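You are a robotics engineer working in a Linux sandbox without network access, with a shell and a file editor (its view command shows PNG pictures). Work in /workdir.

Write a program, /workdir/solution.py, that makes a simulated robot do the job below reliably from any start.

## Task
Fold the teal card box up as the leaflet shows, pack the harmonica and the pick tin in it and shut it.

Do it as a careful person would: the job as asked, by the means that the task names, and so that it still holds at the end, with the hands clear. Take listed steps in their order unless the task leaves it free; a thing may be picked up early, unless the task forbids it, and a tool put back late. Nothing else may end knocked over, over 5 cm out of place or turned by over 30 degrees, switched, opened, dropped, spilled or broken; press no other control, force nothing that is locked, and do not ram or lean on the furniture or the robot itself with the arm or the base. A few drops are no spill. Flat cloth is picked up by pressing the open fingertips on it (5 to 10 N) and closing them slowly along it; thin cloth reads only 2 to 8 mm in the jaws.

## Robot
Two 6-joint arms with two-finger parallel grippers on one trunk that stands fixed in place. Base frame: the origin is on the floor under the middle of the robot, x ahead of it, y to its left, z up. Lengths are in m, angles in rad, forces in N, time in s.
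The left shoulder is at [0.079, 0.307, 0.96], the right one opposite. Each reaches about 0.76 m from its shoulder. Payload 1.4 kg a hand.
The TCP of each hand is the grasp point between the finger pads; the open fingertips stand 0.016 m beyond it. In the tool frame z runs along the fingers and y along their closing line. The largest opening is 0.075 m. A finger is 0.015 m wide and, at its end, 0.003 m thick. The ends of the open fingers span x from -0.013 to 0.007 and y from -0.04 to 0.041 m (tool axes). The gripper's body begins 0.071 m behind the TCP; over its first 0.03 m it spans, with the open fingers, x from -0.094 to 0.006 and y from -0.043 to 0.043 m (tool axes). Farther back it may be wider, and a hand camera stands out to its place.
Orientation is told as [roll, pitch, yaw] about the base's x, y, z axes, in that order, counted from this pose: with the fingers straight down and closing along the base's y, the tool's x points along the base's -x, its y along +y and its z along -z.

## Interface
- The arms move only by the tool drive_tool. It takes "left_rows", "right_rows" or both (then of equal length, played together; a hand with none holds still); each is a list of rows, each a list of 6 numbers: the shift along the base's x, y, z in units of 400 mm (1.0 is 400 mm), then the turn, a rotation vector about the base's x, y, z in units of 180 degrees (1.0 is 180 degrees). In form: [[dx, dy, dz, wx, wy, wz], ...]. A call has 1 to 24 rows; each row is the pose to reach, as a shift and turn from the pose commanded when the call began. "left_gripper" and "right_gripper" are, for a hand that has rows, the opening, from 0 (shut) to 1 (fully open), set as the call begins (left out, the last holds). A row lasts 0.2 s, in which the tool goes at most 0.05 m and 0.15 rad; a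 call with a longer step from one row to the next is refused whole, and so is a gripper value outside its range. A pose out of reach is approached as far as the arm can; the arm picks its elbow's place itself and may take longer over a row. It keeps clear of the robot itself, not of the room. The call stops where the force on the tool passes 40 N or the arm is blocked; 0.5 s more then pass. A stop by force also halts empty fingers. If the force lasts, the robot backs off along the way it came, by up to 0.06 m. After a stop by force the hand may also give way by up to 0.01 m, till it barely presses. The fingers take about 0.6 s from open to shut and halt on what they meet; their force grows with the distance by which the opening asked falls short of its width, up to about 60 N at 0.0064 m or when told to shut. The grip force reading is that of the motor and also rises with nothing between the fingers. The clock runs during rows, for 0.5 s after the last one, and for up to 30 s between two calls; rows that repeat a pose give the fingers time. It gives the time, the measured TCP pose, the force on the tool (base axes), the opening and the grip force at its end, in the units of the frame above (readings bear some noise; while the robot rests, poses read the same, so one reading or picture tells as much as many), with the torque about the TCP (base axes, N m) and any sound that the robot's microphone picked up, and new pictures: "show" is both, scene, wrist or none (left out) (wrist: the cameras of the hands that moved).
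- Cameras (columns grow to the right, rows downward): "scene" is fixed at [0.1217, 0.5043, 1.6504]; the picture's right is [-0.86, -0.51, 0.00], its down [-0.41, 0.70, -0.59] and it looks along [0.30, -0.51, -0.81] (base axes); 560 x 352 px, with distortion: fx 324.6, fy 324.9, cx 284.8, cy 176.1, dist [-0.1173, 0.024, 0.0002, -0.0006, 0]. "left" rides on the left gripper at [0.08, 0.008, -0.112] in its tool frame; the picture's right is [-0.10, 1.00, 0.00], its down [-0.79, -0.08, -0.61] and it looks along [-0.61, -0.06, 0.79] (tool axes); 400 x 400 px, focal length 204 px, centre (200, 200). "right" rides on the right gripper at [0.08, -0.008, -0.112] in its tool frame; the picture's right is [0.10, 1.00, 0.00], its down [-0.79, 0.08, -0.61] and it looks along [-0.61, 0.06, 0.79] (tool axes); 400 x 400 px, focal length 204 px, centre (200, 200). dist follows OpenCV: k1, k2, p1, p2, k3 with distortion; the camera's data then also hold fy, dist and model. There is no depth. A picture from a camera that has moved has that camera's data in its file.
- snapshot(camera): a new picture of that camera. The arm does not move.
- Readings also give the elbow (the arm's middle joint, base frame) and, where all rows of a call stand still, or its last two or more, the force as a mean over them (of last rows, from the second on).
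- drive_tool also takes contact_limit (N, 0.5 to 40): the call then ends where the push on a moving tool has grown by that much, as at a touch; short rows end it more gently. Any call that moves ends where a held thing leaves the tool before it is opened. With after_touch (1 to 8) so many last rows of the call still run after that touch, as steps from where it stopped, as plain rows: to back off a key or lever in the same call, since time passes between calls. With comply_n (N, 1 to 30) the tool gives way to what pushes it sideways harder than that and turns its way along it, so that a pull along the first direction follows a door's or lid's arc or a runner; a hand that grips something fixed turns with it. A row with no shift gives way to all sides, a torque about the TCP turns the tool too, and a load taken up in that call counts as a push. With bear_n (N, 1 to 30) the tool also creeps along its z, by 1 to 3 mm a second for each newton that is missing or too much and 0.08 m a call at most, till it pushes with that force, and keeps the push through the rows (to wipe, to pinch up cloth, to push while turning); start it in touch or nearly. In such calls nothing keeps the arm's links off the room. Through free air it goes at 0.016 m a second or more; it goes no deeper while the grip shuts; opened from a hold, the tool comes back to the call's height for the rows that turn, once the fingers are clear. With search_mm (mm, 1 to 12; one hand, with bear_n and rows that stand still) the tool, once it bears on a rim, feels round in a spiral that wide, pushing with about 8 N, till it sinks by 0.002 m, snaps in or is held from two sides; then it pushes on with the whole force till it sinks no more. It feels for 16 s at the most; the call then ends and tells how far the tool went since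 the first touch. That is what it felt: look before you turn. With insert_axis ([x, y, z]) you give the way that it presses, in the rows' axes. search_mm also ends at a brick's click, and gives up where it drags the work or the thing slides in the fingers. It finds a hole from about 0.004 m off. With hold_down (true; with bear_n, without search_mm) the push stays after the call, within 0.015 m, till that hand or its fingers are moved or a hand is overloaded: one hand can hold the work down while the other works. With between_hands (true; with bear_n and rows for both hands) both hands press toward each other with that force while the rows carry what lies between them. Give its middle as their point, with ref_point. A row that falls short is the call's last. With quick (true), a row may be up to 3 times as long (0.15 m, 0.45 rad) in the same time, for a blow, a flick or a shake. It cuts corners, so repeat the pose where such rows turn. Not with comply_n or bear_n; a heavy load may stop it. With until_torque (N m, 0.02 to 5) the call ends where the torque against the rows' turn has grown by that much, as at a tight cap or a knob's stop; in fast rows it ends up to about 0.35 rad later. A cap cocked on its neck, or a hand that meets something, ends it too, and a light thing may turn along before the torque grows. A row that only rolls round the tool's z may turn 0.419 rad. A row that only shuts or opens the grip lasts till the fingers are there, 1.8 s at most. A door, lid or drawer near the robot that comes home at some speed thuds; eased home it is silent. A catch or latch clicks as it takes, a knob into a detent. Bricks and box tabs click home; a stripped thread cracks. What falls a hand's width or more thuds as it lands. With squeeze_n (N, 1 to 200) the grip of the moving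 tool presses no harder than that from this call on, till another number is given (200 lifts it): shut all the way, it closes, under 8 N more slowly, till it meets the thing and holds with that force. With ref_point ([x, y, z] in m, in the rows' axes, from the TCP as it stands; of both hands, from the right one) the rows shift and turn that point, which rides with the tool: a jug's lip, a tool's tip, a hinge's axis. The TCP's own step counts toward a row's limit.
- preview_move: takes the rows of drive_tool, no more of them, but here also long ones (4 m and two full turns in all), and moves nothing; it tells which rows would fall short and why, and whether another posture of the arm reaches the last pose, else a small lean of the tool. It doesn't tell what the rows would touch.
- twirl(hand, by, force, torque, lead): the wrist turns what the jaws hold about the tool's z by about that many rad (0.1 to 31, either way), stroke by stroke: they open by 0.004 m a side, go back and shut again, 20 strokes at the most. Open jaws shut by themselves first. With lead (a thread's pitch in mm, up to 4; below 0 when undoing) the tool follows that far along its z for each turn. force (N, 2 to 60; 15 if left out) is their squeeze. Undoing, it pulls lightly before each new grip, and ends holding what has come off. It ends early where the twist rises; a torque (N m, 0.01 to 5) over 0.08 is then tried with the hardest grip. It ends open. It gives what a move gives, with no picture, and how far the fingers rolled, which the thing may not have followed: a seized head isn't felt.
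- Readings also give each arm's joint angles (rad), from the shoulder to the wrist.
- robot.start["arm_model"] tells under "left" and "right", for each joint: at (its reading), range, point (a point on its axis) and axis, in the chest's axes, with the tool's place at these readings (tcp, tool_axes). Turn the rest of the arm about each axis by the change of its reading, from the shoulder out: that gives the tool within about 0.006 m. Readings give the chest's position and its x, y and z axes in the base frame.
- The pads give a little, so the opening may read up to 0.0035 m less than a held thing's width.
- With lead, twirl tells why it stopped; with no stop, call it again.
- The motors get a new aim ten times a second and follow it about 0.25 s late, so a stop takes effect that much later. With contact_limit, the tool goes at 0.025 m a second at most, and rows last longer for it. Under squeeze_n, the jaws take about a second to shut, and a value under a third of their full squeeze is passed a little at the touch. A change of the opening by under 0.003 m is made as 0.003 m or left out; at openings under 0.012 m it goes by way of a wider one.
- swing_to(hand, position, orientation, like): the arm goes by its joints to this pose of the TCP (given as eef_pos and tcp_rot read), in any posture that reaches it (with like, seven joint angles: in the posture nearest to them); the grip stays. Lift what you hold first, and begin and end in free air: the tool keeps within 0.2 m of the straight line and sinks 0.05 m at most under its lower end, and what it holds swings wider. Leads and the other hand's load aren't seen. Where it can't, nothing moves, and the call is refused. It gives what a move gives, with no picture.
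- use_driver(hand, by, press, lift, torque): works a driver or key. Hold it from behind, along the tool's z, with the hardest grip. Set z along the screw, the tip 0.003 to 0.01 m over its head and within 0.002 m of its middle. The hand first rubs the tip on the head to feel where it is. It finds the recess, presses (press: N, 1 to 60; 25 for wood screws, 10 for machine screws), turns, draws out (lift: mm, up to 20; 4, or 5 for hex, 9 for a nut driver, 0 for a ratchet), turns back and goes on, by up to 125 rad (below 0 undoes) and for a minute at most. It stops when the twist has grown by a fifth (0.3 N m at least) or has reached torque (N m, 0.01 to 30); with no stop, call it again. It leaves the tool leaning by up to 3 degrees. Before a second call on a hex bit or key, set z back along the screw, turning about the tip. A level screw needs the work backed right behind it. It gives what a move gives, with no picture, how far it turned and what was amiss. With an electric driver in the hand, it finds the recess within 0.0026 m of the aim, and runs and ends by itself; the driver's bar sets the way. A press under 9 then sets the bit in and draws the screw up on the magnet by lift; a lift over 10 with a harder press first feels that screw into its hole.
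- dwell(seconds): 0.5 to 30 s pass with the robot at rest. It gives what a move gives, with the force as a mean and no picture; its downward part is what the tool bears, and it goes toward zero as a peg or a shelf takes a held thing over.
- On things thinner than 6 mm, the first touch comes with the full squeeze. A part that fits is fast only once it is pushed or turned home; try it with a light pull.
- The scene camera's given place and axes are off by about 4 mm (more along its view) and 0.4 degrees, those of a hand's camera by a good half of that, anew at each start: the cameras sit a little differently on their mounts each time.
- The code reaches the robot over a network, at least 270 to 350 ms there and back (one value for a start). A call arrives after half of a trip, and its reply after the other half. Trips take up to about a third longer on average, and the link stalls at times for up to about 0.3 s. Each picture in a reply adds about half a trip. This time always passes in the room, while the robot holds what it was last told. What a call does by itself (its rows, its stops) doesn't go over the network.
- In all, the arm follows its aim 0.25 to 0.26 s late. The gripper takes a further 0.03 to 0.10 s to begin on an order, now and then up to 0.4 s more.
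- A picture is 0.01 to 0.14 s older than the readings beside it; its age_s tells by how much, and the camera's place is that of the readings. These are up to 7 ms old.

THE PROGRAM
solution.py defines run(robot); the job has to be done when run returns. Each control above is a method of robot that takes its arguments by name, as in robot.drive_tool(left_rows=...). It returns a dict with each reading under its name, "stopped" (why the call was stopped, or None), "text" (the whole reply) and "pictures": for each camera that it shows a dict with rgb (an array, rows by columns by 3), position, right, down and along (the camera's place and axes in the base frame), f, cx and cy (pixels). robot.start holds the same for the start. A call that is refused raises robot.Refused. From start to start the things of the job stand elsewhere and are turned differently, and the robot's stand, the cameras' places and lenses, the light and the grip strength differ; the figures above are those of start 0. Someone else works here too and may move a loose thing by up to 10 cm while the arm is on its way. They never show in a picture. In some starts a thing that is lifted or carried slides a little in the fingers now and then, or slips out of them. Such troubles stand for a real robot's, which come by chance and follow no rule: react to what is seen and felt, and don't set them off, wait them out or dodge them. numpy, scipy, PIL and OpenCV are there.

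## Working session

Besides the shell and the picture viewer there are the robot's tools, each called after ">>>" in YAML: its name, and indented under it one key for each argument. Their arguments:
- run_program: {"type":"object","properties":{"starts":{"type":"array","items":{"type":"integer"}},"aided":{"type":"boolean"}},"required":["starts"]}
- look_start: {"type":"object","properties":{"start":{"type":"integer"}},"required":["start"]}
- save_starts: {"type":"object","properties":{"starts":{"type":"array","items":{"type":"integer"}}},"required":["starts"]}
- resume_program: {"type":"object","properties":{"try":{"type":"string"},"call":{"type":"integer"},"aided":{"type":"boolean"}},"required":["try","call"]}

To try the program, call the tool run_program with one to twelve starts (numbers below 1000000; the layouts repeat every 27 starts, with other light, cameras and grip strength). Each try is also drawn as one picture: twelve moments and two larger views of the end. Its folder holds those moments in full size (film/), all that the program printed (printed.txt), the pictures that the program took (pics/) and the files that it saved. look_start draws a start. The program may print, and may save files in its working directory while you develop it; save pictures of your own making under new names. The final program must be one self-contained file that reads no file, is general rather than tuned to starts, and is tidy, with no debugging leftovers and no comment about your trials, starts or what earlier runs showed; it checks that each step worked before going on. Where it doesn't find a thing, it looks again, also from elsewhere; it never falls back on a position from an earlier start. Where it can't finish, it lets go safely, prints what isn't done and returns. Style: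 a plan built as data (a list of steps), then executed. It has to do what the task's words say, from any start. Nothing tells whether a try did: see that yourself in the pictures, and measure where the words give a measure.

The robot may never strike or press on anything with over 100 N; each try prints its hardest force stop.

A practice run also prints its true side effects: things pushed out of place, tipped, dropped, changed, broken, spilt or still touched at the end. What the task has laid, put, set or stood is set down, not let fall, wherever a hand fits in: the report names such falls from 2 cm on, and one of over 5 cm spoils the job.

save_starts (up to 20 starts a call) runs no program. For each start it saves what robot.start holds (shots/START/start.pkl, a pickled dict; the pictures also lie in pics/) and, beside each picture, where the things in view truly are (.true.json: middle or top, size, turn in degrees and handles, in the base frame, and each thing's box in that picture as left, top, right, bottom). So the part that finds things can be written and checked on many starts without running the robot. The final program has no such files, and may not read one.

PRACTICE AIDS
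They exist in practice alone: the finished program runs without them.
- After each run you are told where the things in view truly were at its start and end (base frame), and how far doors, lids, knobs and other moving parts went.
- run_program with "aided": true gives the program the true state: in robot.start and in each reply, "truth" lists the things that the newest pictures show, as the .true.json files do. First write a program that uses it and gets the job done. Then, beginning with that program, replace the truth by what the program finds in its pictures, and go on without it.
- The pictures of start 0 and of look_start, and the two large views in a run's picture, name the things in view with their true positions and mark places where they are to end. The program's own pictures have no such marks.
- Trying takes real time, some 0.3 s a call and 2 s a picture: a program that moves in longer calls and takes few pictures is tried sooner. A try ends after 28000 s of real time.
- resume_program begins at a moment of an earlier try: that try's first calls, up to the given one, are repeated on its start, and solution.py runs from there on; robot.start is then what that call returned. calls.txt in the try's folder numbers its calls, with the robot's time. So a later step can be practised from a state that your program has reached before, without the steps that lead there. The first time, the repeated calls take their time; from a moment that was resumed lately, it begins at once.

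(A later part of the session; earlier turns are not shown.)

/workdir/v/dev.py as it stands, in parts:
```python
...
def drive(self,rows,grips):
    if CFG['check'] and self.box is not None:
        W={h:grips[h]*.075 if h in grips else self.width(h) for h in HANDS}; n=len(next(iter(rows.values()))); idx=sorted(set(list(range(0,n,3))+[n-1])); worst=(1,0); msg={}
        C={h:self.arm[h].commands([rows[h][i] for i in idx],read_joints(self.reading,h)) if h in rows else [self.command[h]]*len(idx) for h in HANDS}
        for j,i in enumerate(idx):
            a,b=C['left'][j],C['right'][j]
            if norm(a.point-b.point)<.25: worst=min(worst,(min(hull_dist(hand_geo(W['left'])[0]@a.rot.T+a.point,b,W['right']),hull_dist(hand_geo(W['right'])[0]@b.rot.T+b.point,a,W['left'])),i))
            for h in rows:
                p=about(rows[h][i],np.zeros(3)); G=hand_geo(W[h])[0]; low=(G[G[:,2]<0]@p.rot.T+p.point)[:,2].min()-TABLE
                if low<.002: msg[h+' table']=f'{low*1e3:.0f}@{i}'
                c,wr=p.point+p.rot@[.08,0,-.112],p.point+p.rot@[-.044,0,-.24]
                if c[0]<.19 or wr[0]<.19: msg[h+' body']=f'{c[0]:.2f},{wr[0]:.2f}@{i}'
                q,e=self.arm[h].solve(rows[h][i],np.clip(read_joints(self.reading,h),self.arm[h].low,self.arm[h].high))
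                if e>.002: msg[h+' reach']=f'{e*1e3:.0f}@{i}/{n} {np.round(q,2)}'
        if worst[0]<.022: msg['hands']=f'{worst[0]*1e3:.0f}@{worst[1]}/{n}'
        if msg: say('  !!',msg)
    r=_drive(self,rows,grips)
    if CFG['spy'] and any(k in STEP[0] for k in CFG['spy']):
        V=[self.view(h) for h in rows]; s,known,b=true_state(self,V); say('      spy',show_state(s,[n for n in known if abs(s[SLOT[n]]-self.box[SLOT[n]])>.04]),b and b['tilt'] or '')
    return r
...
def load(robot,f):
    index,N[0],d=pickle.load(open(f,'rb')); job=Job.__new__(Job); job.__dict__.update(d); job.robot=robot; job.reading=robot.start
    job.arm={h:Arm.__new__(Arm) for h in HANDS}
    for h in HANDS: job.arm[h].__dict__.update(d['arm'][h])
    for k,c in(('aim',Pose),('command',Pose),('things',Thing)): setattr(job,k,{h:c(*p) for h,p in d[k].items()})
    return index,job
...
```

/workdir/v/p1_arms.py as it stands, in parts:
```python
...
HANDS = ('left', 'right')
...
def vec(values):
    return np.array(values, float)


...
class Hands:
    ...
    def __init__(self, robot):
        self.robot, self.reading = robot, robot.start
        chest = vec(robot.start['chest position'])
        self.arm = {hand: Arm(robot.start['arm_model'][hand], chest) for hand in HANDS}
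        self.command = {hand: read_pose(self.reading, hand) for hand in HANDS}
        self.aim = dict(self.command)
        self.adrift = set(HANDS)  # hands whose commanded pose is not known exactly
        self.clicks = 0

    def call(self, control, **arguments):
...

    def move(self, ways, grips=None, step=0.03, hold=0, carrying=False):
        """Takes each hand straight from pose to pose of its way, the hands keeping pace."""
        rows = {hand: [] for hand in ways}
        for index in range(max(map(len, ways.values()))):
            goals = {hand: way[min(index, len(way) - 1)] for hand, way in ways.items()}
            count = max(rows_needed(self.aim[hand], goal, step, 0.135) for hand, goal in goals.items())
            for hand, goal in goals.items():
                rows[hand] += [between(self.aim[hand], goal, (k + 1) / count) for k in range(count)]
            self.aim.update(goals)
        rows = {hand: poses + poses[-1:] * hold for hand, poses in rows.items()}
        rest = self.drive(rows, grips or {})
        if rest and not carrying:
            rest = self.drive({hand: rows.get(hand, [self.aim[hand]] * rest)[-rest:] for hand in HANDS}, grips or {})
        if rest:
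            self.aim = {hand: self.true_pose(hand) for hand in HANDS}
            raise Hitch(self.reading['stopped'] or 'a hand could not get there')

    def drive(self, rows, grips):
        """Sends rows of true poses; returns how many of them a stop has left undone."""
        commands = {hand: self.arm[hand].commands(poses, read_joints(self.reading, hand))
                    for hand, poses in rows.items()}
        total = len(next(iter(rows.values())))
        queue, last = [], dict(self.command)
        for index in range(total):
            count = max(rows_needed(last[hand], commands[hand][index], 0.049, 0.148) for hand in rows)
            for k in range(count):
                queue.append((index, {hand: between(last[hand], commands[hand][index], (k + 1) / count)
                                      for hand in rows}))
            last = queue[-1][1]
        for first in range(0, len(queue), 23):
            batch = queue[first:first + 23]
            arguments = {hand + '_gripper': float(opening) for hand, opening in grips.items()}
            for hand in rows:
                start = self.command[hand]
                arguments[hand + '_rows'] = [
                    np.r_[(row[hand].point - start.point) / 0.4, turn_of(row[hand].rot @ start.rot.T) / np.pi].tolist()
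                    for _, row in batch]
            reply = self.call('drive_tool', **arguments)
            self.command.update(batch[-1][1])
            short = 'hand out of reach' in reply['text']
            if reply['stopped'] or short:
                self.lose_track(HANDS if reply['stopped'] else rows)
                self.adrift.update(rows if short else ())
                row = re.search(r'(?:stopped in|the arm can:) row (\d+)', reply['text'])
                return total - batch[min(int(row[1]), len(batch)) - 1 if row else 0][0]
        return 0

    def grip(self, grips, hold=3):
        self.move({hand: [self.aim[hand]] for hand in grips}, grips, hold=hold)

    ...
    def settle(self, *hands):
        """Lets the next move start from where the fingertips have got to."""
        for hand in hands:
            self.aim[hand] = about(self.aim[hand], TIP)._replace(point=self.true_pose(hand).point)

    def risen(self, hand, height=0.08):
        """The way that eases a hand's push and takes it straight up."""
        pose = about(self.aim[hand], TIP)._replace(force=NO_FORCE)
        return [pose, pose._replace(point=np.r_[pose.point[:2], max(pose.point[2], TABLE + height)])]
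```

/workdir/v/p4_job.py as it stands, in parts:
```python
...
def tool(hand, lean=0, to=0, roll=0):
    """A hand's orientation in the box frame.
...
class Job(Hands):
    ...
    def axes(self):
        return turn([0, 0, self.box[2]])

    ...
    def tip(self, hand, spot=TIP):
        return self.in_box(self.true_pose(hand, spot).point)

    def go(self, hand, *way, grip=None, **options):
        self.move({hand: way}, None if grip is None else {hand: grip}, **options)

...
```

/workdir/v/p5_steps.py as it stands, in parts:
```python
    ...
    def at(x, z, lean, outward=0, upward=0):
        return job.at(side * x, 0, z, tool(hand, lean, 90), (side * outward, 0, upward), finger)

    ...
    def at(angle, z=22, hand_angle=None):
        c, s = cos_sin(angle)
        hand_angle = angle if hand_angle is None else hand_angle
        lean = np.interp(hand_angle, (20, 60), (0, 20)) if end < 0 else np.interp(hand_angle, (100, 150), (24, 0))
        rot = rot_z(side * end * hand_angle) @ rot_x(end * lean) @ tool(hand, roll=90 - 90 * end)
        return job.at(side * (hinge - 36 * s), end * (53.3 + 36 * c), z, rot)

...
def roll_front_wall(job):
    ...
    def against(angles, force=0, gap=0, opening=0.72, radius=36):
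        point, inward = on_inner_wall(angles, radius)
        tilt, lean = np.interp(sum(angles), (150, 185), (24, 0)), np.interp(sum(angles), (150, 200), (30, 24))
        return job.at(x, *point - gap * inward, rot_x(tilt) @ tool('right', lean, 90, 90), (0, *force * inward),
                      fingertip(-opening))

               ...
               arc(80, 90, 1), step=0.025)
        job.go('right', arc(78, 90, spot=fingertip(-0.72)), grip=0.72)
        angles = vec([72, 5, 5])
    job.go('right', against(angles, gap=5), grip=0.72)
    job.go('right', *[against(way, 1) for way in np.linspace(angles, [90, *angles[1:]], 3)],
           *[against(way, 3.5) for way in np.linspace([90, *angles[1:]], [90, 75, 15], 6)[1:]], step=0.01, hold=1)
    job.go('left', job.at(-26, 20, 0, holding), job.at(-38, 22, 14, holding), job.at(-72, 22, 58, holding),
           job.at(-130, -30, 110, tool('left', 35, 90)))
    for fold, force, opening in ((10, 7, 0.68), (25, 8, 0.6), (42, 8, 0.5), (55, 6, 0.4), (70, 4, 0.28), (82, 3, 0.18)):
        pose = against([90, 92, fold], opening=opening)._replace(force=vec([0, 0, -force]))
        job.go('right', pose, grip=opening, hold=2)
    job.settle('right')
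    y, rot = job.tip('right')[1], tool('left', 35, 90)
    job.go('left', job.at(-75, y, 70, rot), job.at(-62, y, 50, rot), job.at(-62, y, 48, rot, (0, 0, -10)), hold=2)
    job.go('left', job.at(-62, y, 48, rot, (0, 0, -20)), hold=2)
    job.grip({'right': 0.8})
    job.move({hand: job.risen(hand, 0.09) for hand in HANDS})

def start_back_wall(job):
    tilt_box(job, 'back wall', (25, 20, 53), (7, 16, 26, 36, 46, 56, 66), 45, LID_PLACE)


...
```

>>> run_program:
  starts: [0,6,13,16]
  aided: true

```text
start 0: the program ran to its end; ended at 431 s after 212 calls; force stops 0; side effects: none; picture: runs/069_start0/film.png
truly, at the start (base frame, m): teal card box middle [0.449, -0.129, 0.751], turned -131.0 degrees; harmonica middle [0.522, 0.126, 0.76], turned -89.0 degrees; teal card box inside top [0.451, -0.13, 0.753], turned -131.0 degrees; pick tin middle [0.477, -0.379, 0.759], turned -96.0 degrees; teal card box right back ear middle [0.438, -0.264, 0.751], turned to 0.0 degrees (shut 90.0, open 0.0); teal card box right side middle [0.377, -0.212, 0.751], turned to -0.0 degrees (shut 90.0, open 0.0); teal card box right lid wing middle [0.504, -0.307, 0.751], turned to 0.0 degrees (shut 90.0, open 0.0); teal card box right front ear middle [0.315, -0.158, 0.751], turned to -0.0 degrees (shut 90.0, open 0.0)
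truly, at the end (base frame, m): teal card box middle [0.416, -0.002, 0.751], turned -94.0 degrees; harmonica middle [0.438, 0.275, 0.76], turned 0.0 degrees; teal card box inside top [0.418, -0.002, 0.753], turned -94.0 degrees; pick tin middle [0.477, -0.379, 0.759], turned -96.0 degrees; teal card box left side middle [0.422, 0.086, 0.775], turned to 84.1 degrees (shut 90.0, open 0.0); teal card box right side middle [0.41, -0.093, 0.775], turned to 78.7 degrees (shut 90.0, open 0.0); teal card box left back ear middle [0.477, 0.056, 0.778], turned to 83.8 degrees (shut 90.0, open 0.0); teal card box right back ear middle [0.486, -0.11, 0.772], turned to -26.2 degrees (shut 90.0, open 0.0); teal card box left front ear middle [0.364, 0.062, 0.778], turned to 83.0 degrees (shut 90.0, open 0.0); teal card box right front ear middle [0.355, -0.061, 0.78], turned to 83.0 degrees (shut 90.0, open 0.0); teal card box back wall middle [0.496, -0.008, 0.752], turned to 0.1 degrees (shut 90.0, open 0.0); teal card box right lid wing middle [0.567, -0.112, 0.752], turned to 0.1 degrees (shut 90.0, open 0.0); teal card box left lid wing middle [0.581, 0.085, 0.752], turned to 0.0 degrees (shut 90.0, open 0.0); teal card box front wall middle [0.336, 0.003, 0.752], turned to 0.1 degrees (shut 90.0, open 0.0); teal card box lid middle [0.571, -0.013, 0.752], turned to -0.1 degrees (shut 90.0, open 0.0); teal card box wall top middle [0.309, 0.005, 0.752], turned to 0.1 degrees (shut 90.0, open 0.0)
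truly, parts that move: teal card box right back ear turns from 90 (shut) to 0 (open) degrees: 0 at the start, -72.3 to 0.1 on the way, -26.2 at the end; teal card box right side turns from 90 (shut) to 0 (open) degrees: -0 at the start, -0 to 158.9 on the way, 78.7 at the end; teal card box right lid wing turns from 90 (shut) to 0 (open) degrees: 0 at the start, 0 to 0.1 on the way, 0.1 at the end; teal card box right front ear turns from 90 (shut) to 0 (open) degrees: -0 at the start, -72.3 to 148.7 on the way, 83 at the end; teal card box left front ear turns from 90 (shut) to 0 (open) degrees: -0 at the start, -33.2 to 148.1 on the way, 83 at the end; teal card box inner wall turns from 90 (shut) to 0 (open) degrees: -0 at the start, -0 to -0 on the way, 0 at the end; teal card box wall top turns from 90 (shut) to 0 (open) degrees: -0 at the start, -0 to 0.1 on the way, 0.1 at the end; teal card box left side turns from 90 (shut) to 0 (open) degrees: -0 at the start, -0.4 to 147.9 on the way, 84.1 at the end
FAILED fold the right ears in

start 6: the program crashed; ended at 290 s after 159 calls; force stops 0; side effects: none; picture: runs/069_start6/film.png
truly, at the start (base frame, m): teal card box middle [0.507, -0.113, 0.751], turned -114.0 degrees; harmonica middle [0.522, 0.142, 0.76], turned -154.0 degrees; teal card box inside top [0.509, -0.114, 0.753], turned -114.0 degrees; pick tin middle [0.544, -0.314, 0.759], turned -92.0 degrees; teal card box right front ear middle [0.386, -0.179, 0.751], turned to -0.0 degrees (shut 90.0, open 0.0); teal card box right side middle [0.461, -0.214, 0.751], turned to -0.0 degrees (shut 90.0, open 0.0)
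truly, at the end (base frame, m): teal card box middle [0.423, 0.0, 0.751], turned -92.0 degrees; harmonica middle [0.441, 0.28, 0.76], turned 179.0 degrees; teal card box inside top [0.425, 0.0, 0.753], turned -92.0 degrees; pick tin middle [0.544, -0.314, 0.759], turned -92.0 degrees; teal card box right back ear middle [0.493, -0.104, 0.776], turned to -38.7 degrees (shut 90.0, open 0.0); teal card box left back ear middle [0.499, 0.099, 0.776], turned to -40.9 degrees (shut 90.0, open 0.0); teal card box right side middle [0.42, -0.085, 0.775], turned to 93.3 degrees (shut 90.0, open 0.0); teal card box left side middle [0.426, 0.084, 0.775], turned to 94.8 degrees (shut 90.0, open 0.0); teal card box left front ear middle [0.351, 0.106, 0.777], turned to -41.9 degrees (shut 90.0, open 0.0); teal card box right front ear middle [0.344, -0.101, 0.776], turned to -38.7 degrees (shut 90.0, open 0.0); teal card box back wall middle [0.503, -0.003, 0.751], turned to 0.0 degrees (shut 90.0, open 0.0); teal card box right lid wing middle [0.577, -0.104, 0.752], turned to 0.0 degrees (shut 90.0, open 0.0); teal card box left lid wing middle [0.584, 0.094, 0.752], turned to 0.0 degrees (shut 90.0, open 0.0); teal card box lid middle [0.578, -0.005, 0.752], turned to 0.0 degrees (shut 90.0, open 0.0); teal card box front wall middle [0.343, 0.002, 0.752], turned to 0.2 degrees (shut 90.0, open 0.0); teal card box wall top middle [0.316, 0.003, 0.752], turned to -0.0 degrees (shut 90.0, open 0.0)
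truly, parts that move: teal card box right front ear turns from 90 (shut) to 0 (open) degrees: -0 at the start, -73.1 to 0.1 on the way, -38.7 at the end; teal card box right side turns from 90 (shut) to 0 (open) degrees: -0 at the start, -0 to 159.2 on the way, 93.3 at the end; teal card box left front ear turns from 90 (shut) to 0 (open) degrees: -0 at the start, -74.6 to -0 on the way, -41.9 at the end; teal card box inner wall turns from 90 (shut) to 0 (open) degrees: -0 at the start, -0 to -0 on the way, -0 at the end; teal card box left side turns from 90 (shut) to 0 (open) degrees: -0 at the start, -0 to 159.5 on the way, 94.8 at the end; teal card box wall top turns from 90 (shut) to 0 (open) degrees: -0 at the start, -0 to -0 on the way, -0 at the end; teal card box front wall turns from 90 (shut) to 0 (open) degrees: -0 at the start, -0 to 0.2 on the way, 0.2 at the end; teal card box left back ear turns from 90 (shut) to 0 (open) degrees: 0 at the start, -72.8 to 0.2 on the way, -40.9 at the end
Traceback (most recent call last):
  File "solution.py", line 1604, in run
    if not carry_out(job,step._replace(act=act,tries=min(step.tries,CFG.get('tries',99)) if step.tries<9 else step.tries)): say('FAILED',step.name); print('FAILED',step.name); job.let_go(); break
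           ~~~~~~~~~^^^^^^^^^^^^^^^^^^^^^^^^^^^^^^^^^^^^^^^^^^^^^^^^^^^^^^^^^^^^^^^^^^^^^^^^^^^^^^^^^^^^^^^^^^^^^^^^^^^^^^
  File "solution.py", line 1460, in carry_out
    attempt(job, step, step.act)
    ~~~~~~~^^^^^^^^^^^^^^^^^^^^^
  File "solution.py", line 1450, in attempt
    job.look(step.outcomes)
    ~~~~~~~~^^^^^^^^^^^^^^^
  File "solution.py", line 831, in look
    raise Hitch('the box cannot be made out')
<run_path>.Hitch: the box cannot be made out

start 13: the program ran to its end; ended at 493 s after 236 calls; force stops 0; side effects: none; picture: runs/069_start13/film.png
truly, at the start (base frame, m): teal card box middle [0.462, 0.068, 0.751], turned 92.0 degrees; harmonica middle [0.412, 0.285, 0.76], turned -137.0 degrees; teal card box inside top [0.46, 0.067, 0.753], turned 92.0 degrees; pick tin middle [0.436, -0.198, 0.759], turned -93.0 degrees; teal card box right back ear middle [0.377, 0.174, 0.751], turned to 0.0 degrees (shut 90.0, open 0.0); teal card box right lid wing middle [0.3, 0.16, 0.751], turned to 0.0 degrees (shut 90.0, open 0.0); teal card box right side middle [0.457, 0.178, 0.751], turned to -0.0 degrees (shut 90.0, open 0.0); teal card box back wall middle [0.381, 0.064, 0.751], turned to -0.0 degrees (shut 90.0, open 0.0); teal card box lid middle [0.307, 0.061, 0.751], turned to -0.0 degrees (shut 90.0, open 0.0); teal card box lid flap middle [0.236, 0.058, 0.751], turned to -0.0 degrees (shut 90.0, open 0.0); teal card box right front ear middle [0.539, 0.181, 0.751], turned to -0.0 degrees (shut 90.0, open 0.0); teal card box front wall middle [0.542, 0.071, 0.751], turned to -0.0 degrees (shut 90.0, open 0.0); teal card box left lid wing middle [0.308, -0.038, 0.751], turned to 0.0 degrees (shut 90.0, open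 0.0); teal card box left back ear middle [0.387, -0.046, 0.751], turned to 0.0 degrees (shut 90.0, open 0.0); teal card box wall top middle [0.569, 0.072, 0.751], turned to -0.0 degrees (shut 90.0, open 0.0); teal card box left side middle [0.466, -0.043, 0.751], turned to -0.0 degrees (shut 90.0, open 0.0)
truly, at the end (base frame, m): teal card box middle [0.421, -0.001, 0.752], turned -90.0 degrees; harmonica middle [0.412, 0.285, 0.76], turned -137.0 degrees; teal card box inside top [0.423, -0.001, 0.753], turned -90.0 degrees; pick tin middle [0.411, -0.279, 0.759], turned -109.0 degrees; teal card box right side middle [0.421, -0.09, 0.775], turned to 85.4 degrees (shut 90.0, open 0.0); teal card box right back ear middle [0.477, -0.064, 0.777], turned to 84.1 degrees (shut 90.0, open 0.0); teal card box left back ear middle [0.481, 0.065, 0.78], turned to 74.8 degrees (shut 90.0, open 0.0); teal card box left side middle [0.421, 0.09, 0.775], turned to 78.6 degrees (shut 90.0, open 0.0); teal card box left front ear middle [0.365, 0.061, 0.78], turned to 83.5 degrees (shut 90.0, open 0.0); teal card box right front ear middle [0.365, -0.061, 0.777], turned to 83.3 degrees (shut 90.0, open 0.0); teal card box back wall middle [0.501, -0.001, 0.752], turned to -0.1 degrees (shut 90.0, open 0.0); teal card box right lid wing middle [0.579, -0.1, 0.752], turned to 0.1 degrees (shut 90.0, open 0.0); teal card box front wall middle [0.343, -0.001, 0.761], turned to 24.1 degrees (shut 90.0, open 0.0); teal card box left lid wing middle [0.579, 0.097, 0.752], turned to 0.3 degrees (shut 90.0, open 0.0); teal card box wall top middle [0.318, -0.001, 0.772], turned to 1.4 degrees (shut 90.0, open 0.0); teal card box inner wall middle [0.295, -0.001, 0.784], turned to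 0.9 degrees (shut 90.0, open 0.0)
truly, parts that move: teal card box right back ear turns from 90 (shut) to 0 (open) degrees: 0 at the start, -42.1 to 148.9 on the way, 84.1 at the end; teal card box right lid wing turns from 90 (shut) to 0 (open) degrees: 0 at the start, 0 to 0.1 on the way, 0.1 at the end; teal card box right side turns from 90 (shut) to 0 (open) degrees: -0 at the start, -0 to 150.3 on the way, 85.4 at the end; teal card box back wall turns from 90 (shut) to 0 (open) degrees: -0 at the start, -0.2 to 0.2 on the way, -0.1 at the end; teal card box lid turns from 90 (shut) to 0 (open) degrees: -0 at the start, -0.2 to 0.1 on the way, -0.1 at the end; teal card box lid flap turns from 90 (shut) to 0 (open) degrees: -0 at the start, -0 to 0.2 on the way, 0.2 at the end; teal card box right front ear turns from 90 (shut) to 0 (open) degrees: -0 at the start, -42.1 to 149.7 on the way, 83.3 at the end; teal card box front wall turns from 90 (shut) to 0 (open) degrees: -0 at the start, -0.1 to 50.6 on the way, 24.1 at the end

start 16: the program ran to its end; ended at 368 s after 177 calls; force stops 0; side effects: none; picture: runs/069_start16/film.png
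truly, at the start (base frame, m): teal card box middle [0.442, -0.026, 0.751], turned -10.0 degrees; harmonica middle [0.465, 0.302, 0.76], turned 9.0 degrees; teal card box inside top [0.442, -0.025, 0.753], turned -10.0 degrees; pick tin middle [0.485, -0.234, 0.759], turned -88.0 degrees; green plug middle [0.562, -0.474, 0.757], turned 90.0 degrees; red plug middle [0.562, -0.433, 0.757], turned 90.0 degrees; green plug middle [0.562, -0.516, 0.757], turned 90.0 degrees; red plug middle [0.562, -0.391, 0.757], turned 90.0 degrees; teal card box left lid wing middle [0.372, 0.146, 0.751], turned to 0.0 degrees (shut 90.0, open 0.0); teal card box inner wall middle [0.419, -0.158, 0.751], turned to -0.0 degrees (shut 90.0, open 0.0); teal card box lid flap middle [0.481, 0.196, 0.751], turned to 0.0 degrees (shut 90.0, open 0.0); teal card box wall top middle [0.424, -0.132, 0.751], turned to -0.0 degrees (shut 90.0, open 0.0)
truly, at the end (base frame, m): teal card box middle [0.407, 0.003, 0.752], turned -89.0 degrees; harmonica middle [0.465, 0.302, 0.76], turned 9.0 degrees; teal card box inside top [0.409, 0.003, 0.753], turned -89.0 degrees; pick tin middle [0.485, -0.234, 0.759], turned -88.0 degrees; teal card box left side middle [0.406, 0.092, 0.775], turned to 83.0 degrees (shut 90.0, open 0.0); teal card box right side middle [0.408, -0.085, 0.775], turned to 87.0 degrees (shut 90.0, open 0.0); teal card box right back ear middle [0.464, -0.058, 0.776], turned to 83.3 degrees (shut 90.0, open 0.0); teal card box left back ear middle [0.48, 0.11, 0.773], turned to -39.5 degrees (shut 90.0, open 0.0); teal card box right front ear middle [0.351, -0.057, 0.777], turned to 82.7 degrees (shut 90.0, open 0.0); teal card box left front ear middle [0.331, 0.111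, 0.773], turned to -42.4 degrees (shut 90.0, open 0.0); teal card box back wall middle [0.488, 0.004, 0.752], turned to -0.2 degrees (shut 90.0, open 0.0); teal card box left lid wing middle [0.564, 0.104, 0.752], turned to 0.1 degrees (shut 90.0, open 0.0); teal card box right lid wing middle [0.567, -0.094, 0.752], turned to 0.8 degrees (shut 90.0, open 0.0); teal card box front wall middle [0.328, 0.002, 0.758], turned to 16.7 degrees (shut 90.0, open 0.0); teal card box wall top middle [0.302, 0.002, 0.766], turned to 1.1 degrees (shut 90.0, open 0.0); teal card box lid middle [0.563, 0.005, 0.752], turned to 0.3 degrees (shut 90.0, open 0.0)
truly, parts that move: teal card box left lid wing turns from 90 (shut) to 0 (open) degrees: 0 at the start, 0 to 0.1 on the way, 0.1 at the end; teal card box inner wall turns from 90 (shut) to 0 (open) degrees: -0 at the start, -0 to 1.6 on the way, 1.2 at the end; teal card box lid flap turns from 90 (shut) to 0 (open) degrees: 0 at the start, 0 to 0.3 on the way, 0.3 at the end; teal card box wall top turns from 90 (shut) to 0 (open) degrees: -0 at the start, -0 to 3.6 on the way, 1.1 at the end; teal card box lid turns from 90 (shut) to 0 (open) degrees: -0 at the start, -0.1 to 0.3 on the way, 0.3 at the end; teal card box left back ear turns from 90 (shut) to 0 (open) degrees: 0 at the start, -72.2 to 0.3 on the way, -39.5 at the end; teal card box back wall turns from 90 (shut) to 0 (open) degrees: -0 at the start, -0.3 to 5.7 on the way, -0.2 at the end; teal card box right lid wing turns from 90 (shut) to 0 (open) degrees: 0 at the start, 0 to 0.8 on the way, 0.8 at the end
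```

```bash
cd /workdir; v/L 069 'TRUE|==|err|SPOT|calib|PRINT|FAIL|!!|stopped|real' 150
```

```text
##### /workdir/runs/069_start0
== [0] find the blank (real 0s)
calibrated 16 of 16 (451,-127,229.4)  [32.4s]
   err [2.4 2.4 0.4]
== [34] find the harmonica (real 91s)
   SPOT #38 harmonica 0.69 at 520,131 90 true 522,126,760 -89.0 tilt 0
== [38] find the pick tin (real 110s)
   SPOT #42 pick tin 1.07 at 483,-374 0 true 477,-379,759 -96.0 tilt 0
== [42] clear the harmonica away (real 118s)
   SPOT #45 harmonica 0.69 at 524,130 90 true 522,126,760 -89.0 tilt 0
   SPOT #52 harmonica 0.57 at 436,278 -1 true 438,275,760 0.0 tilt 0
   TRUE (449,-129,229.0)   
   err (2.5,3.6,0.4) [0.2s] share 1.00
== [55] lay the blank in place (real 152s)
   TRUE (437,-51,251.0)   
   err (2.4,3.1,0.2) [0.3s] share 1.00
== [61] lay the blank in place (real 171s)
   TRUE (425,-25,260.0)   
   err (3.0,2.4,0.4) [0.2s] share 1.00
== [67] lay the blank in place (real 188s)
   TRUE (418,-12,265.0)   
   err (2.3,2.8,0.5) [0.2s] share 1.00
== [73] fold the left side up (real 204s)
   TRUE (417,-12,265.0) ls=84 lfe=-7 lbe=-7  
   err (3.1,1.3,0.2) rbe+3 [1.3s] share 0.96
== [92] fold the left side up (real 260s)
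   TRUE (418,-12,265.0) ls=88 lfe=-15 lbe=-15  
   err (2.1,1.4,0.2) rbe+3 [1.8s] share 0.99
== [106] fold the right side up (real 296s)
   TRUE (418,-4,265.0) rs=51 ls=87 lfe=-15 lbe=-15  
   err (2.4,3.7,0.8) [1.6s] share 0.96
== [122] fold the right side up (real 342s)
   TRUE (418,-4,265.0) rs=86 ls=87 rfe=-12 lfe=-15 rbe=-12 lbe=-15  
   err (1.7,3.1,0.8) rbe+4 [1.8s] share 0.97
== [136] fold the right side up (real 389s)
   TRUE (418,-4,266.0) rs=94 ls=87 rfe=-39 lfe=-15 rbe=-39 lbe=-15  
   err (2.2,2.9,-0.0) rfe+26 rbe+31 [1.3s] share 0.85
== [150] fold the left ears in (real 432s)
  !! {'left reach': '2@14/15 [ 0.74  0.44  2.1   0.61  1.58 -2.03]'}
   TRUE (417,-3,267.0) rs=93 ls=84 rfe=-39 lfe=83 rbe=-39 lbe=84  
   err (2.8,2.6,0.1) rfe+26 rbe+31 [2.2s] share 0.86
== [168] fold the right ears in (real 501s)
#172 334s r 52,-77,29 aim 68,-22,22 f 0,0,0 w5.0 |  stopped in row 7 (right hand): the held thing left the tool; the commanded pose is now the measure
  !! {'hands': '21@3/9'}
   TRUE (416,-2,266.0) rs=78 ls=84 rfe=83 lfe=83 rbe=-25 lbe=84  
   err (3.6,1.9,0.3) rbe+70 [2.3s] share 0.94
== [187] fold the right ears in (real 594s)
   TRUE (416,-2,266.0) rs=79 ls=84 rfe=83 lfe=83 rbe=-26 lbe=84  
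   err (3.5,2.0,0.3) rbe+70 [1.6s] share 0.95
== [198] fold the right ears in (real 639s)
   TRUE (416,-2,266.0) rs=79 ls=84 rfe=83 lfe=83 rbe=-26 lbe=84  
   err (3.5,1.8,0.3) rbe+70 [1.8s] share 0.94
FAILED fold the right ears in
PRINT FAILED fold the right ears in
real 691s
##### /workdir/runs/069_start13
== [0] find the blank (real 0s)
calibrated 16 of 16 (450,68,92.3)  [33.4s]
   err [-12.4   0.1   0.3]
== [34] find the harmonica (real 93s)
   SPOT #38 harmonica 0.34 at 693,-81 71 true 412,285,760 -137.0 tilt 0
   SPOT #40 harmonica 0.20 at 726,-10 30 true 412,285,760 -137.0 tilt 0
   SPOT #42 harmonica 0.29 at 400,292 41 true 412,285,760 -137.0 tilt 0
   SPOT #44 harmonica 0.67 at 400,291 43 true 412,285,760 -137.0 tilt 0
== [44] find the pick tin (real 129s)
   SPOT #48 pick tin 1.06 at 428,-194 0 true 436,-198,759 -93.0 tilt 0
== [48] clear the pick tin away (real 138s)
   SPOT #51 pick tin 1.07 at 424,-196 0 true 436,-198,759 -93.0 tilt 0
   SPOT #58 pick tin 1.05 at 399,-278 0 true 411,-279,759 -109.0 tilt 0
   TRUE (462,68,92.0)   
   err (-10.6,2.2,0.2) [0.2s] share 1.00
== [61] lay the blank in place (real 164s)
   TRUE (486,43,122.0)   
   err (-10.0,2.8,0.2) [0.4s] share 1.00
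== [67] lay the blank in place (real 184s)
   TRUE (477,49,156.0)   
   err (-10.0,2.5,-0.3) [0.2s] share 1.00
== [73] lay the blank in place (real 204s)
   TRUE (479,46,182.0)   
   err (-10.2,3.6,0.2) [0.2s] share 1.00
== [79] lay the blank in place (real 224s)
   TRUE (457,46,212.0)   
   err (-10.6,3.3,-0.4) [0.2s] share 1.00
== [85] lay the blank in place (real 245s)
   TRUE (441,30,243.0)   
   err (-10.5,2.6,0.2) [0.3s] share 1.00
== [91] lay the blank in place (real 263s)
   TRUE (431,10,265.0)   
   err (-9.7,2.0,-0.2) [0.2s] share 1.00
== [97] lay the blank in place (real 280s)
   TRUE (426,2,268.0)   
   err (-9.2,1.1,-0.0) [0.3s] share 1.00
== [103] fold the left side up (real 293s)
   TRUE (427,-2,268.0) ls=82  
   err (-10.6,1.0,-0.7) rbe+3 [1.1s] share 0.97
== [122] fold the left side up (real 344s)
   TRUE (427,-2,268.0) ls=88 lfe=-14 lbe=-14  
   err (-10.7,0.9,-0.7) rbe+3 lbe+11 [1.1s] share 0.91
== [136] fold the right side up (real 394s)
   TRUE (427,8,268.0) rs=17 ls=87 lfe=-14 lbe=-14  
   err (-10.0,2.2,0.1) rfe+3 [1.7s] share 0.98
== [152] fold the right side up (real 441s)
   TRUE (427,8,268.0) rs=84 ls=87 rfe=-5 lfe=-14 rbe=-5 lbe=-14  
   err (-10.3,2.5,0.2) [1.3s] share 0.94
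== [166] fold the right side up (real 474s)
   TRUE (427,8,268.0) rs=89 ls=87 rfe=-19 lfe=-14 rbe=-19 lbe=-14  
   err (-10.4,2.5,0.3) rfe+8 rbe+16 [1.4s] share 0.87
== [180] fold the left ears in (real 519s)
   TRUE (427,9,268.0) rs=89 ls=85 rfe=-19 lfe=84 rbe=-19 lbe=85  
   err (-9.6,2.0,-0.4) rbe+3 lbe-39 [2.2s] share 0.93
== [198] fold the left ears in (real 613s)
   TRUE (427,9,268.0) rs=89 ls=76 rfe=-19 lfe=84 rbe=-19 lbe=87  
   err (-9.5,2.3,-0.3) [1.7s] share 0.95
== [209] fold the right ears in (real 661s)
   TRUE (427,9,268.0) rs=86 ls=78 rfe=84 lfe=84 rbe=84 lbe=75  
   err (-9.2,1.7,-0.3) rbe+3 lbe+4 [1.8s] share 0.95
== [227] start the front wall (real 753s)
   TRUE (421,-1,-90.0) rs=85 ls=79 rfe=83 lfe=84 rbe=84 lbe=75 fw=24  
   err (-9.3,0.5,-0.3) rfe+3 lfe+3 [1.1s] share 0.96
real 799s
##### /workdir/runs/069_start16
== [0] find the blank (real 0s)
calibrated 16 of 16 (445,-32,349.4)  [31.8s]
   err [ 2.8 -5.9 -0.6]
== [34] find the harmonica (real 89s)
   SPOT #38 harmonica 0.57 at 471,295 7 true 465,302,760 9.0 tilt 0
== [38] find the pick tin (real 107s)
   SPOT #42 pick tin 1.07 at 484,-241 0 true 485,-234,759 -88.0 tilt 0
== [42] lay the blank in place (real 115s)
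   TRUE (433,-33,310.0)   
   err (0.8,-7.1,-1.5) [0.2s] share 1.00
== [48] lay the blank in place (real 135s)
   TRUE (415,-4,273.0)   
   err (1.1,-6.2,-0.8) [0.2s] share 1.00
== [54] fold the left side up (real 153s)
   TRUE (414,-11,273.0) ls=81  
   err (2.6,-6.5,-0.9) rbe+3 [1.1s] share 0.98
== [74] fold the left side up (real 208s)
   TRUE (414,-11,273.0) ls=94 lfe=-40 lbe=-40  
   err (2.4,-6.2,-1.0) lfe+42 rbe+3 lbe+39 [1.2s] share 0.79
== [88] fold the right side up (real 250s)
   TRUE (415,-10,273.0) rs=84 ls=94 rfe=-4 lfe=-40 rbe=-4 lbe=-39  
   err (0.8,-5.1,-0.7) lfe+44 lbe+40 [1.9s] share 0.80
== [107] fold the right side up (real 297s)
   TRUE (415,-10,273.0) rs=89 ls=94 rfe=-20 lfe=-40 rbe=-20 lbe=-39  
   err (1.9,-5.2,-0.6) rfe+10 lfe+44 rbe+16 lbe+40 [2.0s] share 0.75
== [121] fold the left ears in (real 336s)
   TRUE (415,-10,273.0) rs=89 ls=83 rfe=-20 lfe=-40 rbe=-20 lbe=-40  
   err (2.1,-5.9,-0.7) lfe+43 lbe+125 [2.2s] share 0.87
== [139] fold the left ears in (real 414s)
   TRUE (415,-10,273.0) rs=89 ls=83 rfe=-20 lfe=-40 rbe=-20 lbe=-40  
   err (2.1,-6.1,-0.8) lfe+131 lbe+125 [1.9s] share 0.90
== [150] fold the right ears in (real 449s)
  !! {'right reach': '4@13/14 [ 0.73  0.41  2.16  0.56  1.58 -2.03]'}
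  !! {'right reach': '2@24/25 [ 0.62  0.74  1.59  0.79  1.57 -2.03]'}
  !! {'right reach': '2@10/11 [ 0.62  0.74  1.59  0.79  1.57 -2.03]'}
   TRUE (413,-11,272.0) rs=86 ls=83 rfe=83 lfe=-40 rbe=83 lbe=-40  
   err (3.1,-5.7,-0.8) lfe+131 lbe+125 [2.5s] share 0.85
== [168] start the front wall (real 527s)
   TRUE (407,3,-89.0) rs=87 ls=83 rfe=83 lfe=-42 rbe=83 lbe=-40 fw=17  
   err (2.9,-6.0,-0.9) rfe+3 lfe+135 lbe+125 [0.9s] share 0.84
real 574s
##### /workdir/runs/069_start6
== [0] find the blank (real 0s)
calibrated 16 of 16 (504,-116,245.6)  [33.6s]
   err [-3.4 -2.9 -0.4]
== [34] find the harmonica (real 92s)
   SPOT #38 harmonica 0.62 at 518,142 27 true 522,142,760 -154.0 tilt 0
== [38] find the pick tin (real 111s)
   SPOT #42 pick tin 1.07 at 542,-318 0 true 544,-314,759 -92.0 tilt 0
== [42] clear the harmonica away (real 118s)
  !! {'left reach': '4@6/9 [0.28 0.97 0.72 1.35 1.6  0.78]'}
   SPOT #45 harmonica 0.66 at 520,139 27 true 522,142,760 -154.0 tilt 0
   SPOT #52 harmonica 0.60 at 440,278 -1 true 441,280,760 179.0 tilt 0
   TRUE (507,-113,246.0)   
   err (-3.2,-3.6,-0.3) [0.2s] share 1.00
== [55] lay the blank in place (real 148s)
   TRUE (458,-41,259.0)   
   err (-1.3,-3.8,0.5) [0.2s] share 1.00
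== [61] lay the blank in place (real 167s)
   TRUE (426,-5,266.0)   
   err (-1.3,-3.6,0.6) [0.4s] share 0.99
== [67] lay the blank in place (real 183s)
   TRUE (422,-1,268.0)   
   err (-1.1,-3.5,0.4) [0.2s] share 1.00
== [73] fold the left side up (real 198s)
   TRUE (422,-7,268.0) ls=81  
   err (-1.5,-4.1,-0.2) rbe+4 [1.2s] share 0.98
== [92] fold the left side up (real 252s)
   TRUE (423,-7,268.0) ls=93 lfe=-38 lbe=-38  
   err (-2.0,-4.2,-0.2) ls-24 lfe+40 rbe+4 lbe+38 [1.4s] share 0.86
== [106] fold the left side up (real 288s)
   TRUE (423,-7,268.0) ls=95 lfe=-42 lbe=-41  
   err (-2.1,-4.0,-0.2) lfe+45 rbe+4 lbe+41 [1.7s] share 0.81
== [120] fold the right side up (real 325s)
   TRUE (423,0,268.0) rs=80 ls=95 lfe=-42 lbe=-41  
   err (-2.2,-2.8,0.4) lfe+45 lbe+41 [1.6s] share 0.83
== [139] fold the right side up (real 384s)
   TRUE (423,0,268.0) rs=93 ls=95 rfe=-39 lfe=-42 rbe=-39 lbe=-41  
   err (-2.2,-2.8,0.4) rfe+40 lfe+45 rbe+39 lbe+42 [1.6s] share 0.70
   TRUE (423,0,268.0) rs=93 ls=95 rfe=-39 lfe=-42 rbe=-39 lbe=-41  
   err (-3.0,-3.8,0.3) rfe+41 lfe+45 rbe+39 lbe+42 [2.2s] share 0.70
   TRUE (423,0,268.0) rs=93 ls=95 rfe=-39 lfe=-42 rbe=-39 lbe=-41  
   err (-1.3,-3.6,0.2) rfe+42 lfe+45 rbe+39 lbe+42 [3.6s] share 0.70
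    if not carry_out(job,step._replace(act=act,tries=min(step.tries,CFG.get('tries',99)) if step.tries<9 else step.tries)): say('FAILED',step.name); p
real 443s
```

```bash
cd /workdir/v; python3 - <<'EOF'
s=open('p1_arms.py').read()
s=s.replace("def move(self, ways, grips=None, step=0.03, hold=0, carrying=False):","def move(self, ways, grips=None, step=0.03, hold=0, carrying=False, squeeze=200):")
s=s.replace("        rest = self.drive(rows, grips or {})\n","        options = {'squeeze_n': squeeze, **{hand + '_gripper': float(grips[hand]) for hand in grips or ()}}\n        rest = self.drive(rows, options)\n")
s=s.replace("for hand in HANDS}, grips or {})","for hand in HANDS}, options)")
s=s.replace("def drive(self, rows, grips):","def drive(self, rows, options):")
s=s.replace("            arguments = {hand + '_gripper': float(opening) for hand, opening in grips.items()}\n","            arguments = dict(options)\n")
s=s.replace("        options = {'squeeze_n': squeeze, **{hand + '_gripper': float(grips[hand]) for hand in grips or ()}}\n","""        options = {hand + '_gripper': float(opening) for hand, opening in (grips or {}).items()}
        if squeeze != self.squeeze and grips:
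            options['squeeze_n'] = self.squeeze = squeeze
""").replace("        self.clicks = 0\n","        self.clicks, self.squeeze = 0, 200\n")
open('p1_arms.py','w').write(s)
s=open('dev.py').read()
s=s.replace("W={h:grips[h]*.075 if h in grips else","W={h:grips[h+'_gripper']*.075 if h+'_gripper' in grips else").replace("job.robot=robot; job.reading=robot.start","job.robot=robot; job.reading=robot.start; job.__dict__.setdefault('squeeze',200)")
open('dev.py','w').write(s)
s=open('p5_steps.py').read()
a=s.index("    for fold, force, opening in ((10, 7"); b=s.index("def start_back_wall")
s=s[:a]+'''    for fold, force, opening in ((10, 7, 0.68), (25, 8, 0.6), (42, 8, 0.5), (55, 6, 0.4), (70, 4, 0.28)):
        pose = against([90, 92, fold], opening=opening)._replace(force=vec([0, 0, -force]))
        job.go('right', pose, grip=opening, hold=2)
        if fold == 25 and job.tip('right', pose.spot)[2] > 34:
            job.go('right', against([90, 75, 15]), against([90, 50, 5]), against([65, 45, 5], gap=8), grip=0.72)
            job.go('right', *job.risen('right', 0.12))
            return
    job.settle('right')
    y, rot = job.tip('right')[1] - 7, tool('left', 35, 90)
    job.go('left', job.at(-75, y, 70, rot), job.at(-62, y, 50, rot), job.at(-62, y, 48, rot, (0, 0, -7)), hold=2)
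    job.go('right', job.aim['right']._replace(point=job.aim['right'].point + job.axes() @ [0, -0.006, 0]), grip=0, squeeze=10, hold=8)
    job.go('left', job.at(-62, y, 48, rot, (0, 0, -20)), hold=2)
    job.grip({'right': 0.8})
    job.move({hand: job.risen(hand, 0.09) for hand in HANDS})


'''+s[b:]
open('p5_steps.py','w').write(s)
EOF
ls ../runs/069_start13/state*; ./mk "resume='/workdir/runs/069_start13/state_236.pkl',stop='back wall',spy=['roll']"; tail -2 ../runs/069_start13/calls.txt
```

```text
../runs/069_start13/state_0.pkl
../runs/069_start13/state_103.pkl
../runs/069_start13/state_122.pkl
../runs/069_start13/state_136.pkl
../runs/069_start13/state_152.pkl
../runs/069_start13/state_166.pkl
../runs/069_start13/state_180.pkl
../runs/069_start13/state_198.pkl
../runs/069_start13/state_209.pkl
../runs/069_start13/state_227.pkl
../runs/069_start13/state_236.pkl
../runs/069_start13/state_34.pkl
../runs/069_start13/state_44.pkl
../runs/069_start13/state_48.pkl
../runs/069_start13/state_61.pkl
../runs/069_start13/state_67.pkl
../runs/069_start13/state_73.pkl
../runs/069_start13/state_79.pkl
../runs/069_start13/state_85.pkl
../runs/069_start13/state_91.pkl
../runs/069_start13/state_97.pkl
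235 491.7 s snapshot
236 492.3 s snapshot
```

>>> resume_program:
  try: "069_start13"
  call: 236
  aided: true

```text
start 13: the program ran to its end; ended at 551 s after 45 calls; force stops 0; side effects: none; picture: runs/070_start13/film.png
truly, at the start (base frame, m): teal card box middle [0.462, 0.068, 0.751], turned 92.0 degrees; harmonica middle [0.412, 0.285, 0.76], turned -137.0 degrees; teal card box inside top [0.46, 0.067, 0.753], turned 92.0 degrees; pick tin middle [0.436, -0.198, 0.759], turned -93.0 degrees; teal card box right back ear middle [0.377, 0.174, 0.751], turned to 0.0 degrees (shut 90.0, open 0.0); teal card box right lid wing middle [0.3, 0.16, 0.751], turned to 0.0 degrees (shut 90.0, open 0.0); teal card box right side middle [0.457, 0.178, 0.751], turned to -0.0 degrees (shut 90.0, open 0.0); teal card box back wall middle [0.381, 0.064, 0.751], turned to -0.0 degrees (shut 90.0, open 0.0); teal card box lid middle [0.307, 0.061, 0.751], turned to -0.0 degrees (shut 90.0, open 0.0); teal card box lid flap middle [0.236, 0.058, 0.751], turned to -0.0 degrees (shut 90.0, open 0.0); teal card box right front ear middle [0.539, 0.181, 0.751], turned to -0.0 degrees (shut 90.0, open 0.0); teal card box front wall middle [0.542, 0.071, 0.751], turned to -0.0 degrees (shut 90.0, open 0.0); teal card box left lid wing middle [0.308, -0.038, 0.751], turned to 0.0 degrees (shut 90.0, open 0.0); teal card box left back ear middle [0.387, -0.046, 0.751], turned to 0.0 degrees (shut 90.0, open 0.0); teal card box wall top middle [0.569, 0.072, 0.751], turned to -0.0 degrees (shut 90.0, open 0.0); teal card box left side middle [0.466, -0.043, 0.751], turned to -0.0 degrees (shut 90.0, open 0.0)
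truly, at the end (base frame, m): teal card box middle [0.427, -0.004, 0.752], turned -90.0 degrees; harmonica middle [0.412, 0.285, 0.76], turned -137.0 degrees; teal card box inside top [0.429, -0.004, 0.753], turned -90.0 degrees; pick tin middle [0.411, -0.279, 0.759], turned -109.0 degrees; teal card box right side middle [0.428, -0.091, 0.775], turned to 90.0 degrees (shut 90.0, open 0.0); teal card box left side middle [0.427, 0.083, 0.775], turned to 89.5 degrees (shut 90.0, open 0.0); teal card box right back ear middle [0.484, -0.064, 0.775], turned to 83.3 degrees (shut 90.0, open 0.0); teal card box left back ear middle [0.487, 0.057, 0.775], turned to 74.8 degrees (shut 90.0, open 0.0); teal card box wall top middle [0.374, -0.004, 0.8], turned to 70.0 degrees (shut 90.0, open 0.0); teal card box inner wall middle [0.378, -0.004, 0.778], turned to 107.7 degrees (shut 90.0, open 0.0); teal card box front wall middle [0.371, -0.004, 0.775], turned to 89.7 degrees (shut 90.0, open 0.0); teal card box back wall middle [0.508, -0.004, 0.752], turned to -0.0 degrees (shut 90.0, open 0.0); teal card box right lid wing middle [0.586, -0.102, 0.752], turned to 0.1 degrees (shut 90.0, open 0.0); teal card box left lid wing middle [0.585, 0.096, 0.752], turned to 0.3 degrees (shut 90.0, open 0.0); teal card box lid middle [0.583, -0.003, 0.751], turned to 0.0 degrees (shut 90.0, open 0.0); teal card box lid flap middle [0.653, -0.003, 0.752], turned to 0.1 degrees (shut 90.0, open 0.0)
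truly, parts that move: teal card box right back ear turns from 90 (shut) to 0 (open) degrees: 0 at the start, -42.1 to 148.9 on the way, 83.3 at the end; teal card box right lid wing turns from 90 (shut) to 0 (open) degrees: 0 at the start, 0 to 0.1 on the way, 0.1 at the end; teal card box right side turns from 90 (shut) to 0 (open) degrees: -0 at the start, -0 to 150.3 on the way, 90 at the end; teal card box back wall turns from 90 (shut) to 0 (open) degrees: -0 at the start, -0.2 to 0.4 on the way, -0 at the end; teal card box lid turns from 90 (shut) to 0 (open) degrees: -0 at the start, -0.2 to 0.1 on the way, 0 at the end; teal card box lid flap turns from 90 (shut) to 0 (open) degrees: -0 at the start, -0 to 0.2 on the way, 0.1 at the end; teal card box right front ear turns from 90 (shut) to 0 (open) degrees: -0 at the start, -42.1 to 149.7 on the way, 89.6 at the end; teal card box front wall turns from 90 (shut) to 0 (open) degrees: -0 at the start, -0.1 to 92.1 on the way, 89.7 at the end
```

```bash
cd /workdir; v/L 070 . 170
```

```text
##### /workdir/runs/070_start13
== [236] roll the front wall over and lock it (real 0s)
#237 496s l -30,18,-3 aim -26,20,0 f 0,0,-18 w0.0 | r 18,-168,95 aim 16,-168,95 f 0,0,0 w0.0 | 
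      spy (421,-1,-90.0) rfe=83 lfe=84 
#240 501s r 14,-74,91 aim 16,-72,89 f 0,1,0 w0.0 | 
      spy (421,-1,-90.0) fw=78 wt=7 iw=6 
#242 503s r 14,-77,90 aim 16,-75,88 f 0,0,0 w53.9 | 
      spy (421,-1,-90.0) fw=79 wt=6 iw=5 
#244 505s r 17,-88,83 aim 16,-84,86 f 0,0,0 w53.9 | 
      spy (421,-1,-90.0) fw=70 wt=4 
  !! {'hands': '21@15/17'}
#246 510s r 17,-24,58 aim 16,-14,50 f 0,0,-3 w53.6 | 
      spy (421,-1,-90.0) ls=83 rfe=109 lfe=106 fw=92 wt=57 iw=24 
  !! {'hands': '16@3/14'}
#248 514s l -131,-31,108 aim -130,-30,110 f 0,0,0 w0.0 | 
      spy (421,-1,-90.0) ls=84 rfe=106 lfe=106 fw=92 wt=60 iw=24 
#250 516s r 17,-24,52 aim 16,-14,41 f 0,0,-7 w50.5 | 
      spy (421,-1,-90.0) ls=85 rfe=104 lfe=104 fw=91 wt=59 iw=34 
#252 518s r 24,-31,17 aim 16,-17,32 f 0,0,-8 w44.9 | 
      spy (408,-5,-91.0) rs=90 ls=90 rfe=90 lfe=90 rbe=84 fw=90 wt=96 iw=33 
#254 521s r 26,-39,9 aim 16,-23,23 f 0,0,-8 w36.2 |  stopped in row 3 (right hand): the held thing left the tool; the commanded pose is now the measured one
      spy (408,-8,-92.0) rs=90 ls=90 rfe=90 lfe=90 rbe=84 fw=90 wt=97 iw=47 
#256 522s l -129,-31,108 aim -130,-30,110 f 0,0,0 w0.0 | r 29,-40,6 aim 16,-23,23 f 0,0,-8 w36.0 | 
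      spy (408,-9,-92.0) rs=90 ls=90 rfe=90 lfe=90 rbe=84 fw=90 wt=97 iw=48 
#259 525s r 29,-44,5 aim 16,-29,17 f 0,0,-6 w29.0 | 
      spy (410,-9,-92.0) rs=90 ls=90 rfe=90 lfe=90 rbe=84 fw=90 wt=97 iw=58 
#261 528s r 26,-44,7 aim 16,-38,13 f 0,0,-4 w20.6 |  stopped in row 3 (right hand): the held thing left the tool; the commanded pose is now the measured one
      spy (424,-6,-91.0) rs=90 ls=90 rfe=90 lfe=90 rbe=83 fw=90 wt=70 iw=106 
#263 529s l -130,-30,108 aim -130,-30,110 f 0,0,0 w0.0 | r 25,-45,6 aim 16,-38,13 f 0,0,-4 w20.6 | 
      spy (424,-6,-91.0) rs=90 ls=90 rfe=90 lfe=90 rbe=83 fw=90 wt=70 iw=106 
  !! {'hands': '17@3/8'}
#266 533s l -70,-66,40 aim -62,-62,48 f 0,0,-7 w0.0 | 
      spy (424,-6,-91.0) rs=90 ls=90 rfe=90 lfe=90 rbe=83 fw=90 wt=70 iw=106 
#268 536s r 25,-55,6 aim 25,-61,6 f 0,0,-4 w10.7 | 
      spy (424,-6,-91.0) rs=90 ls=90 rfe=90 lfe=90 rbe=83 fw=90 wt=70 iw=108 
#270 538s l -72,-68,37 aim -62,-62,48 f 0,0,-20 w0.0 | 
      spy (424,-6,-91.0) rs=90 ls=90 rfe=90 lfe=90 rbe=83 fw=90 wt=70 iw=108 
#272 541s r 27,-73,7 aim 25,-61,6 f 0,0,-4 w60.0 | 
      spy (426,-5,-90.0) rs=90 ls=90 rfe=90 lfe=90 rbe=83 fw=90 wt=70 iw=108 
#274 544s l -64,-63,86 aim -62,-62,90 f 0,0,0 w0.0 | r 24,-65,88 aim 25,-61,90 f 0,0,0 w60.3 | 
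      spy (427,-4,-90.0) rs=90 ls=90 rfe=90 lfe=90 rbe=83 fw=90 wt=70 iw=108 
#277 548s l -90,31,182 aim -90,30,180 f 0,0,0 w0.0 | r 90,31,183 aim 90,30,180 f 0,0,0 w0.0 | 
      spy (427,-4,-90.0) rs=90 ls=90 rfe=90 lfe=90 rbe=83 fw=90 wt=70 iw=108 
   TRUE (427,-4,-90.0) rs=90 ls=90 rfe=90 lfe=90 rbe=83 lbe=75 fw=90 wt=70 iw=108  
   err (-9.9,0.9,-0.1) rfe-5 lfe-4 rbe+3 lbe+3 wt+17 iw-17 [2.6s] share 0.94
real 79s
```

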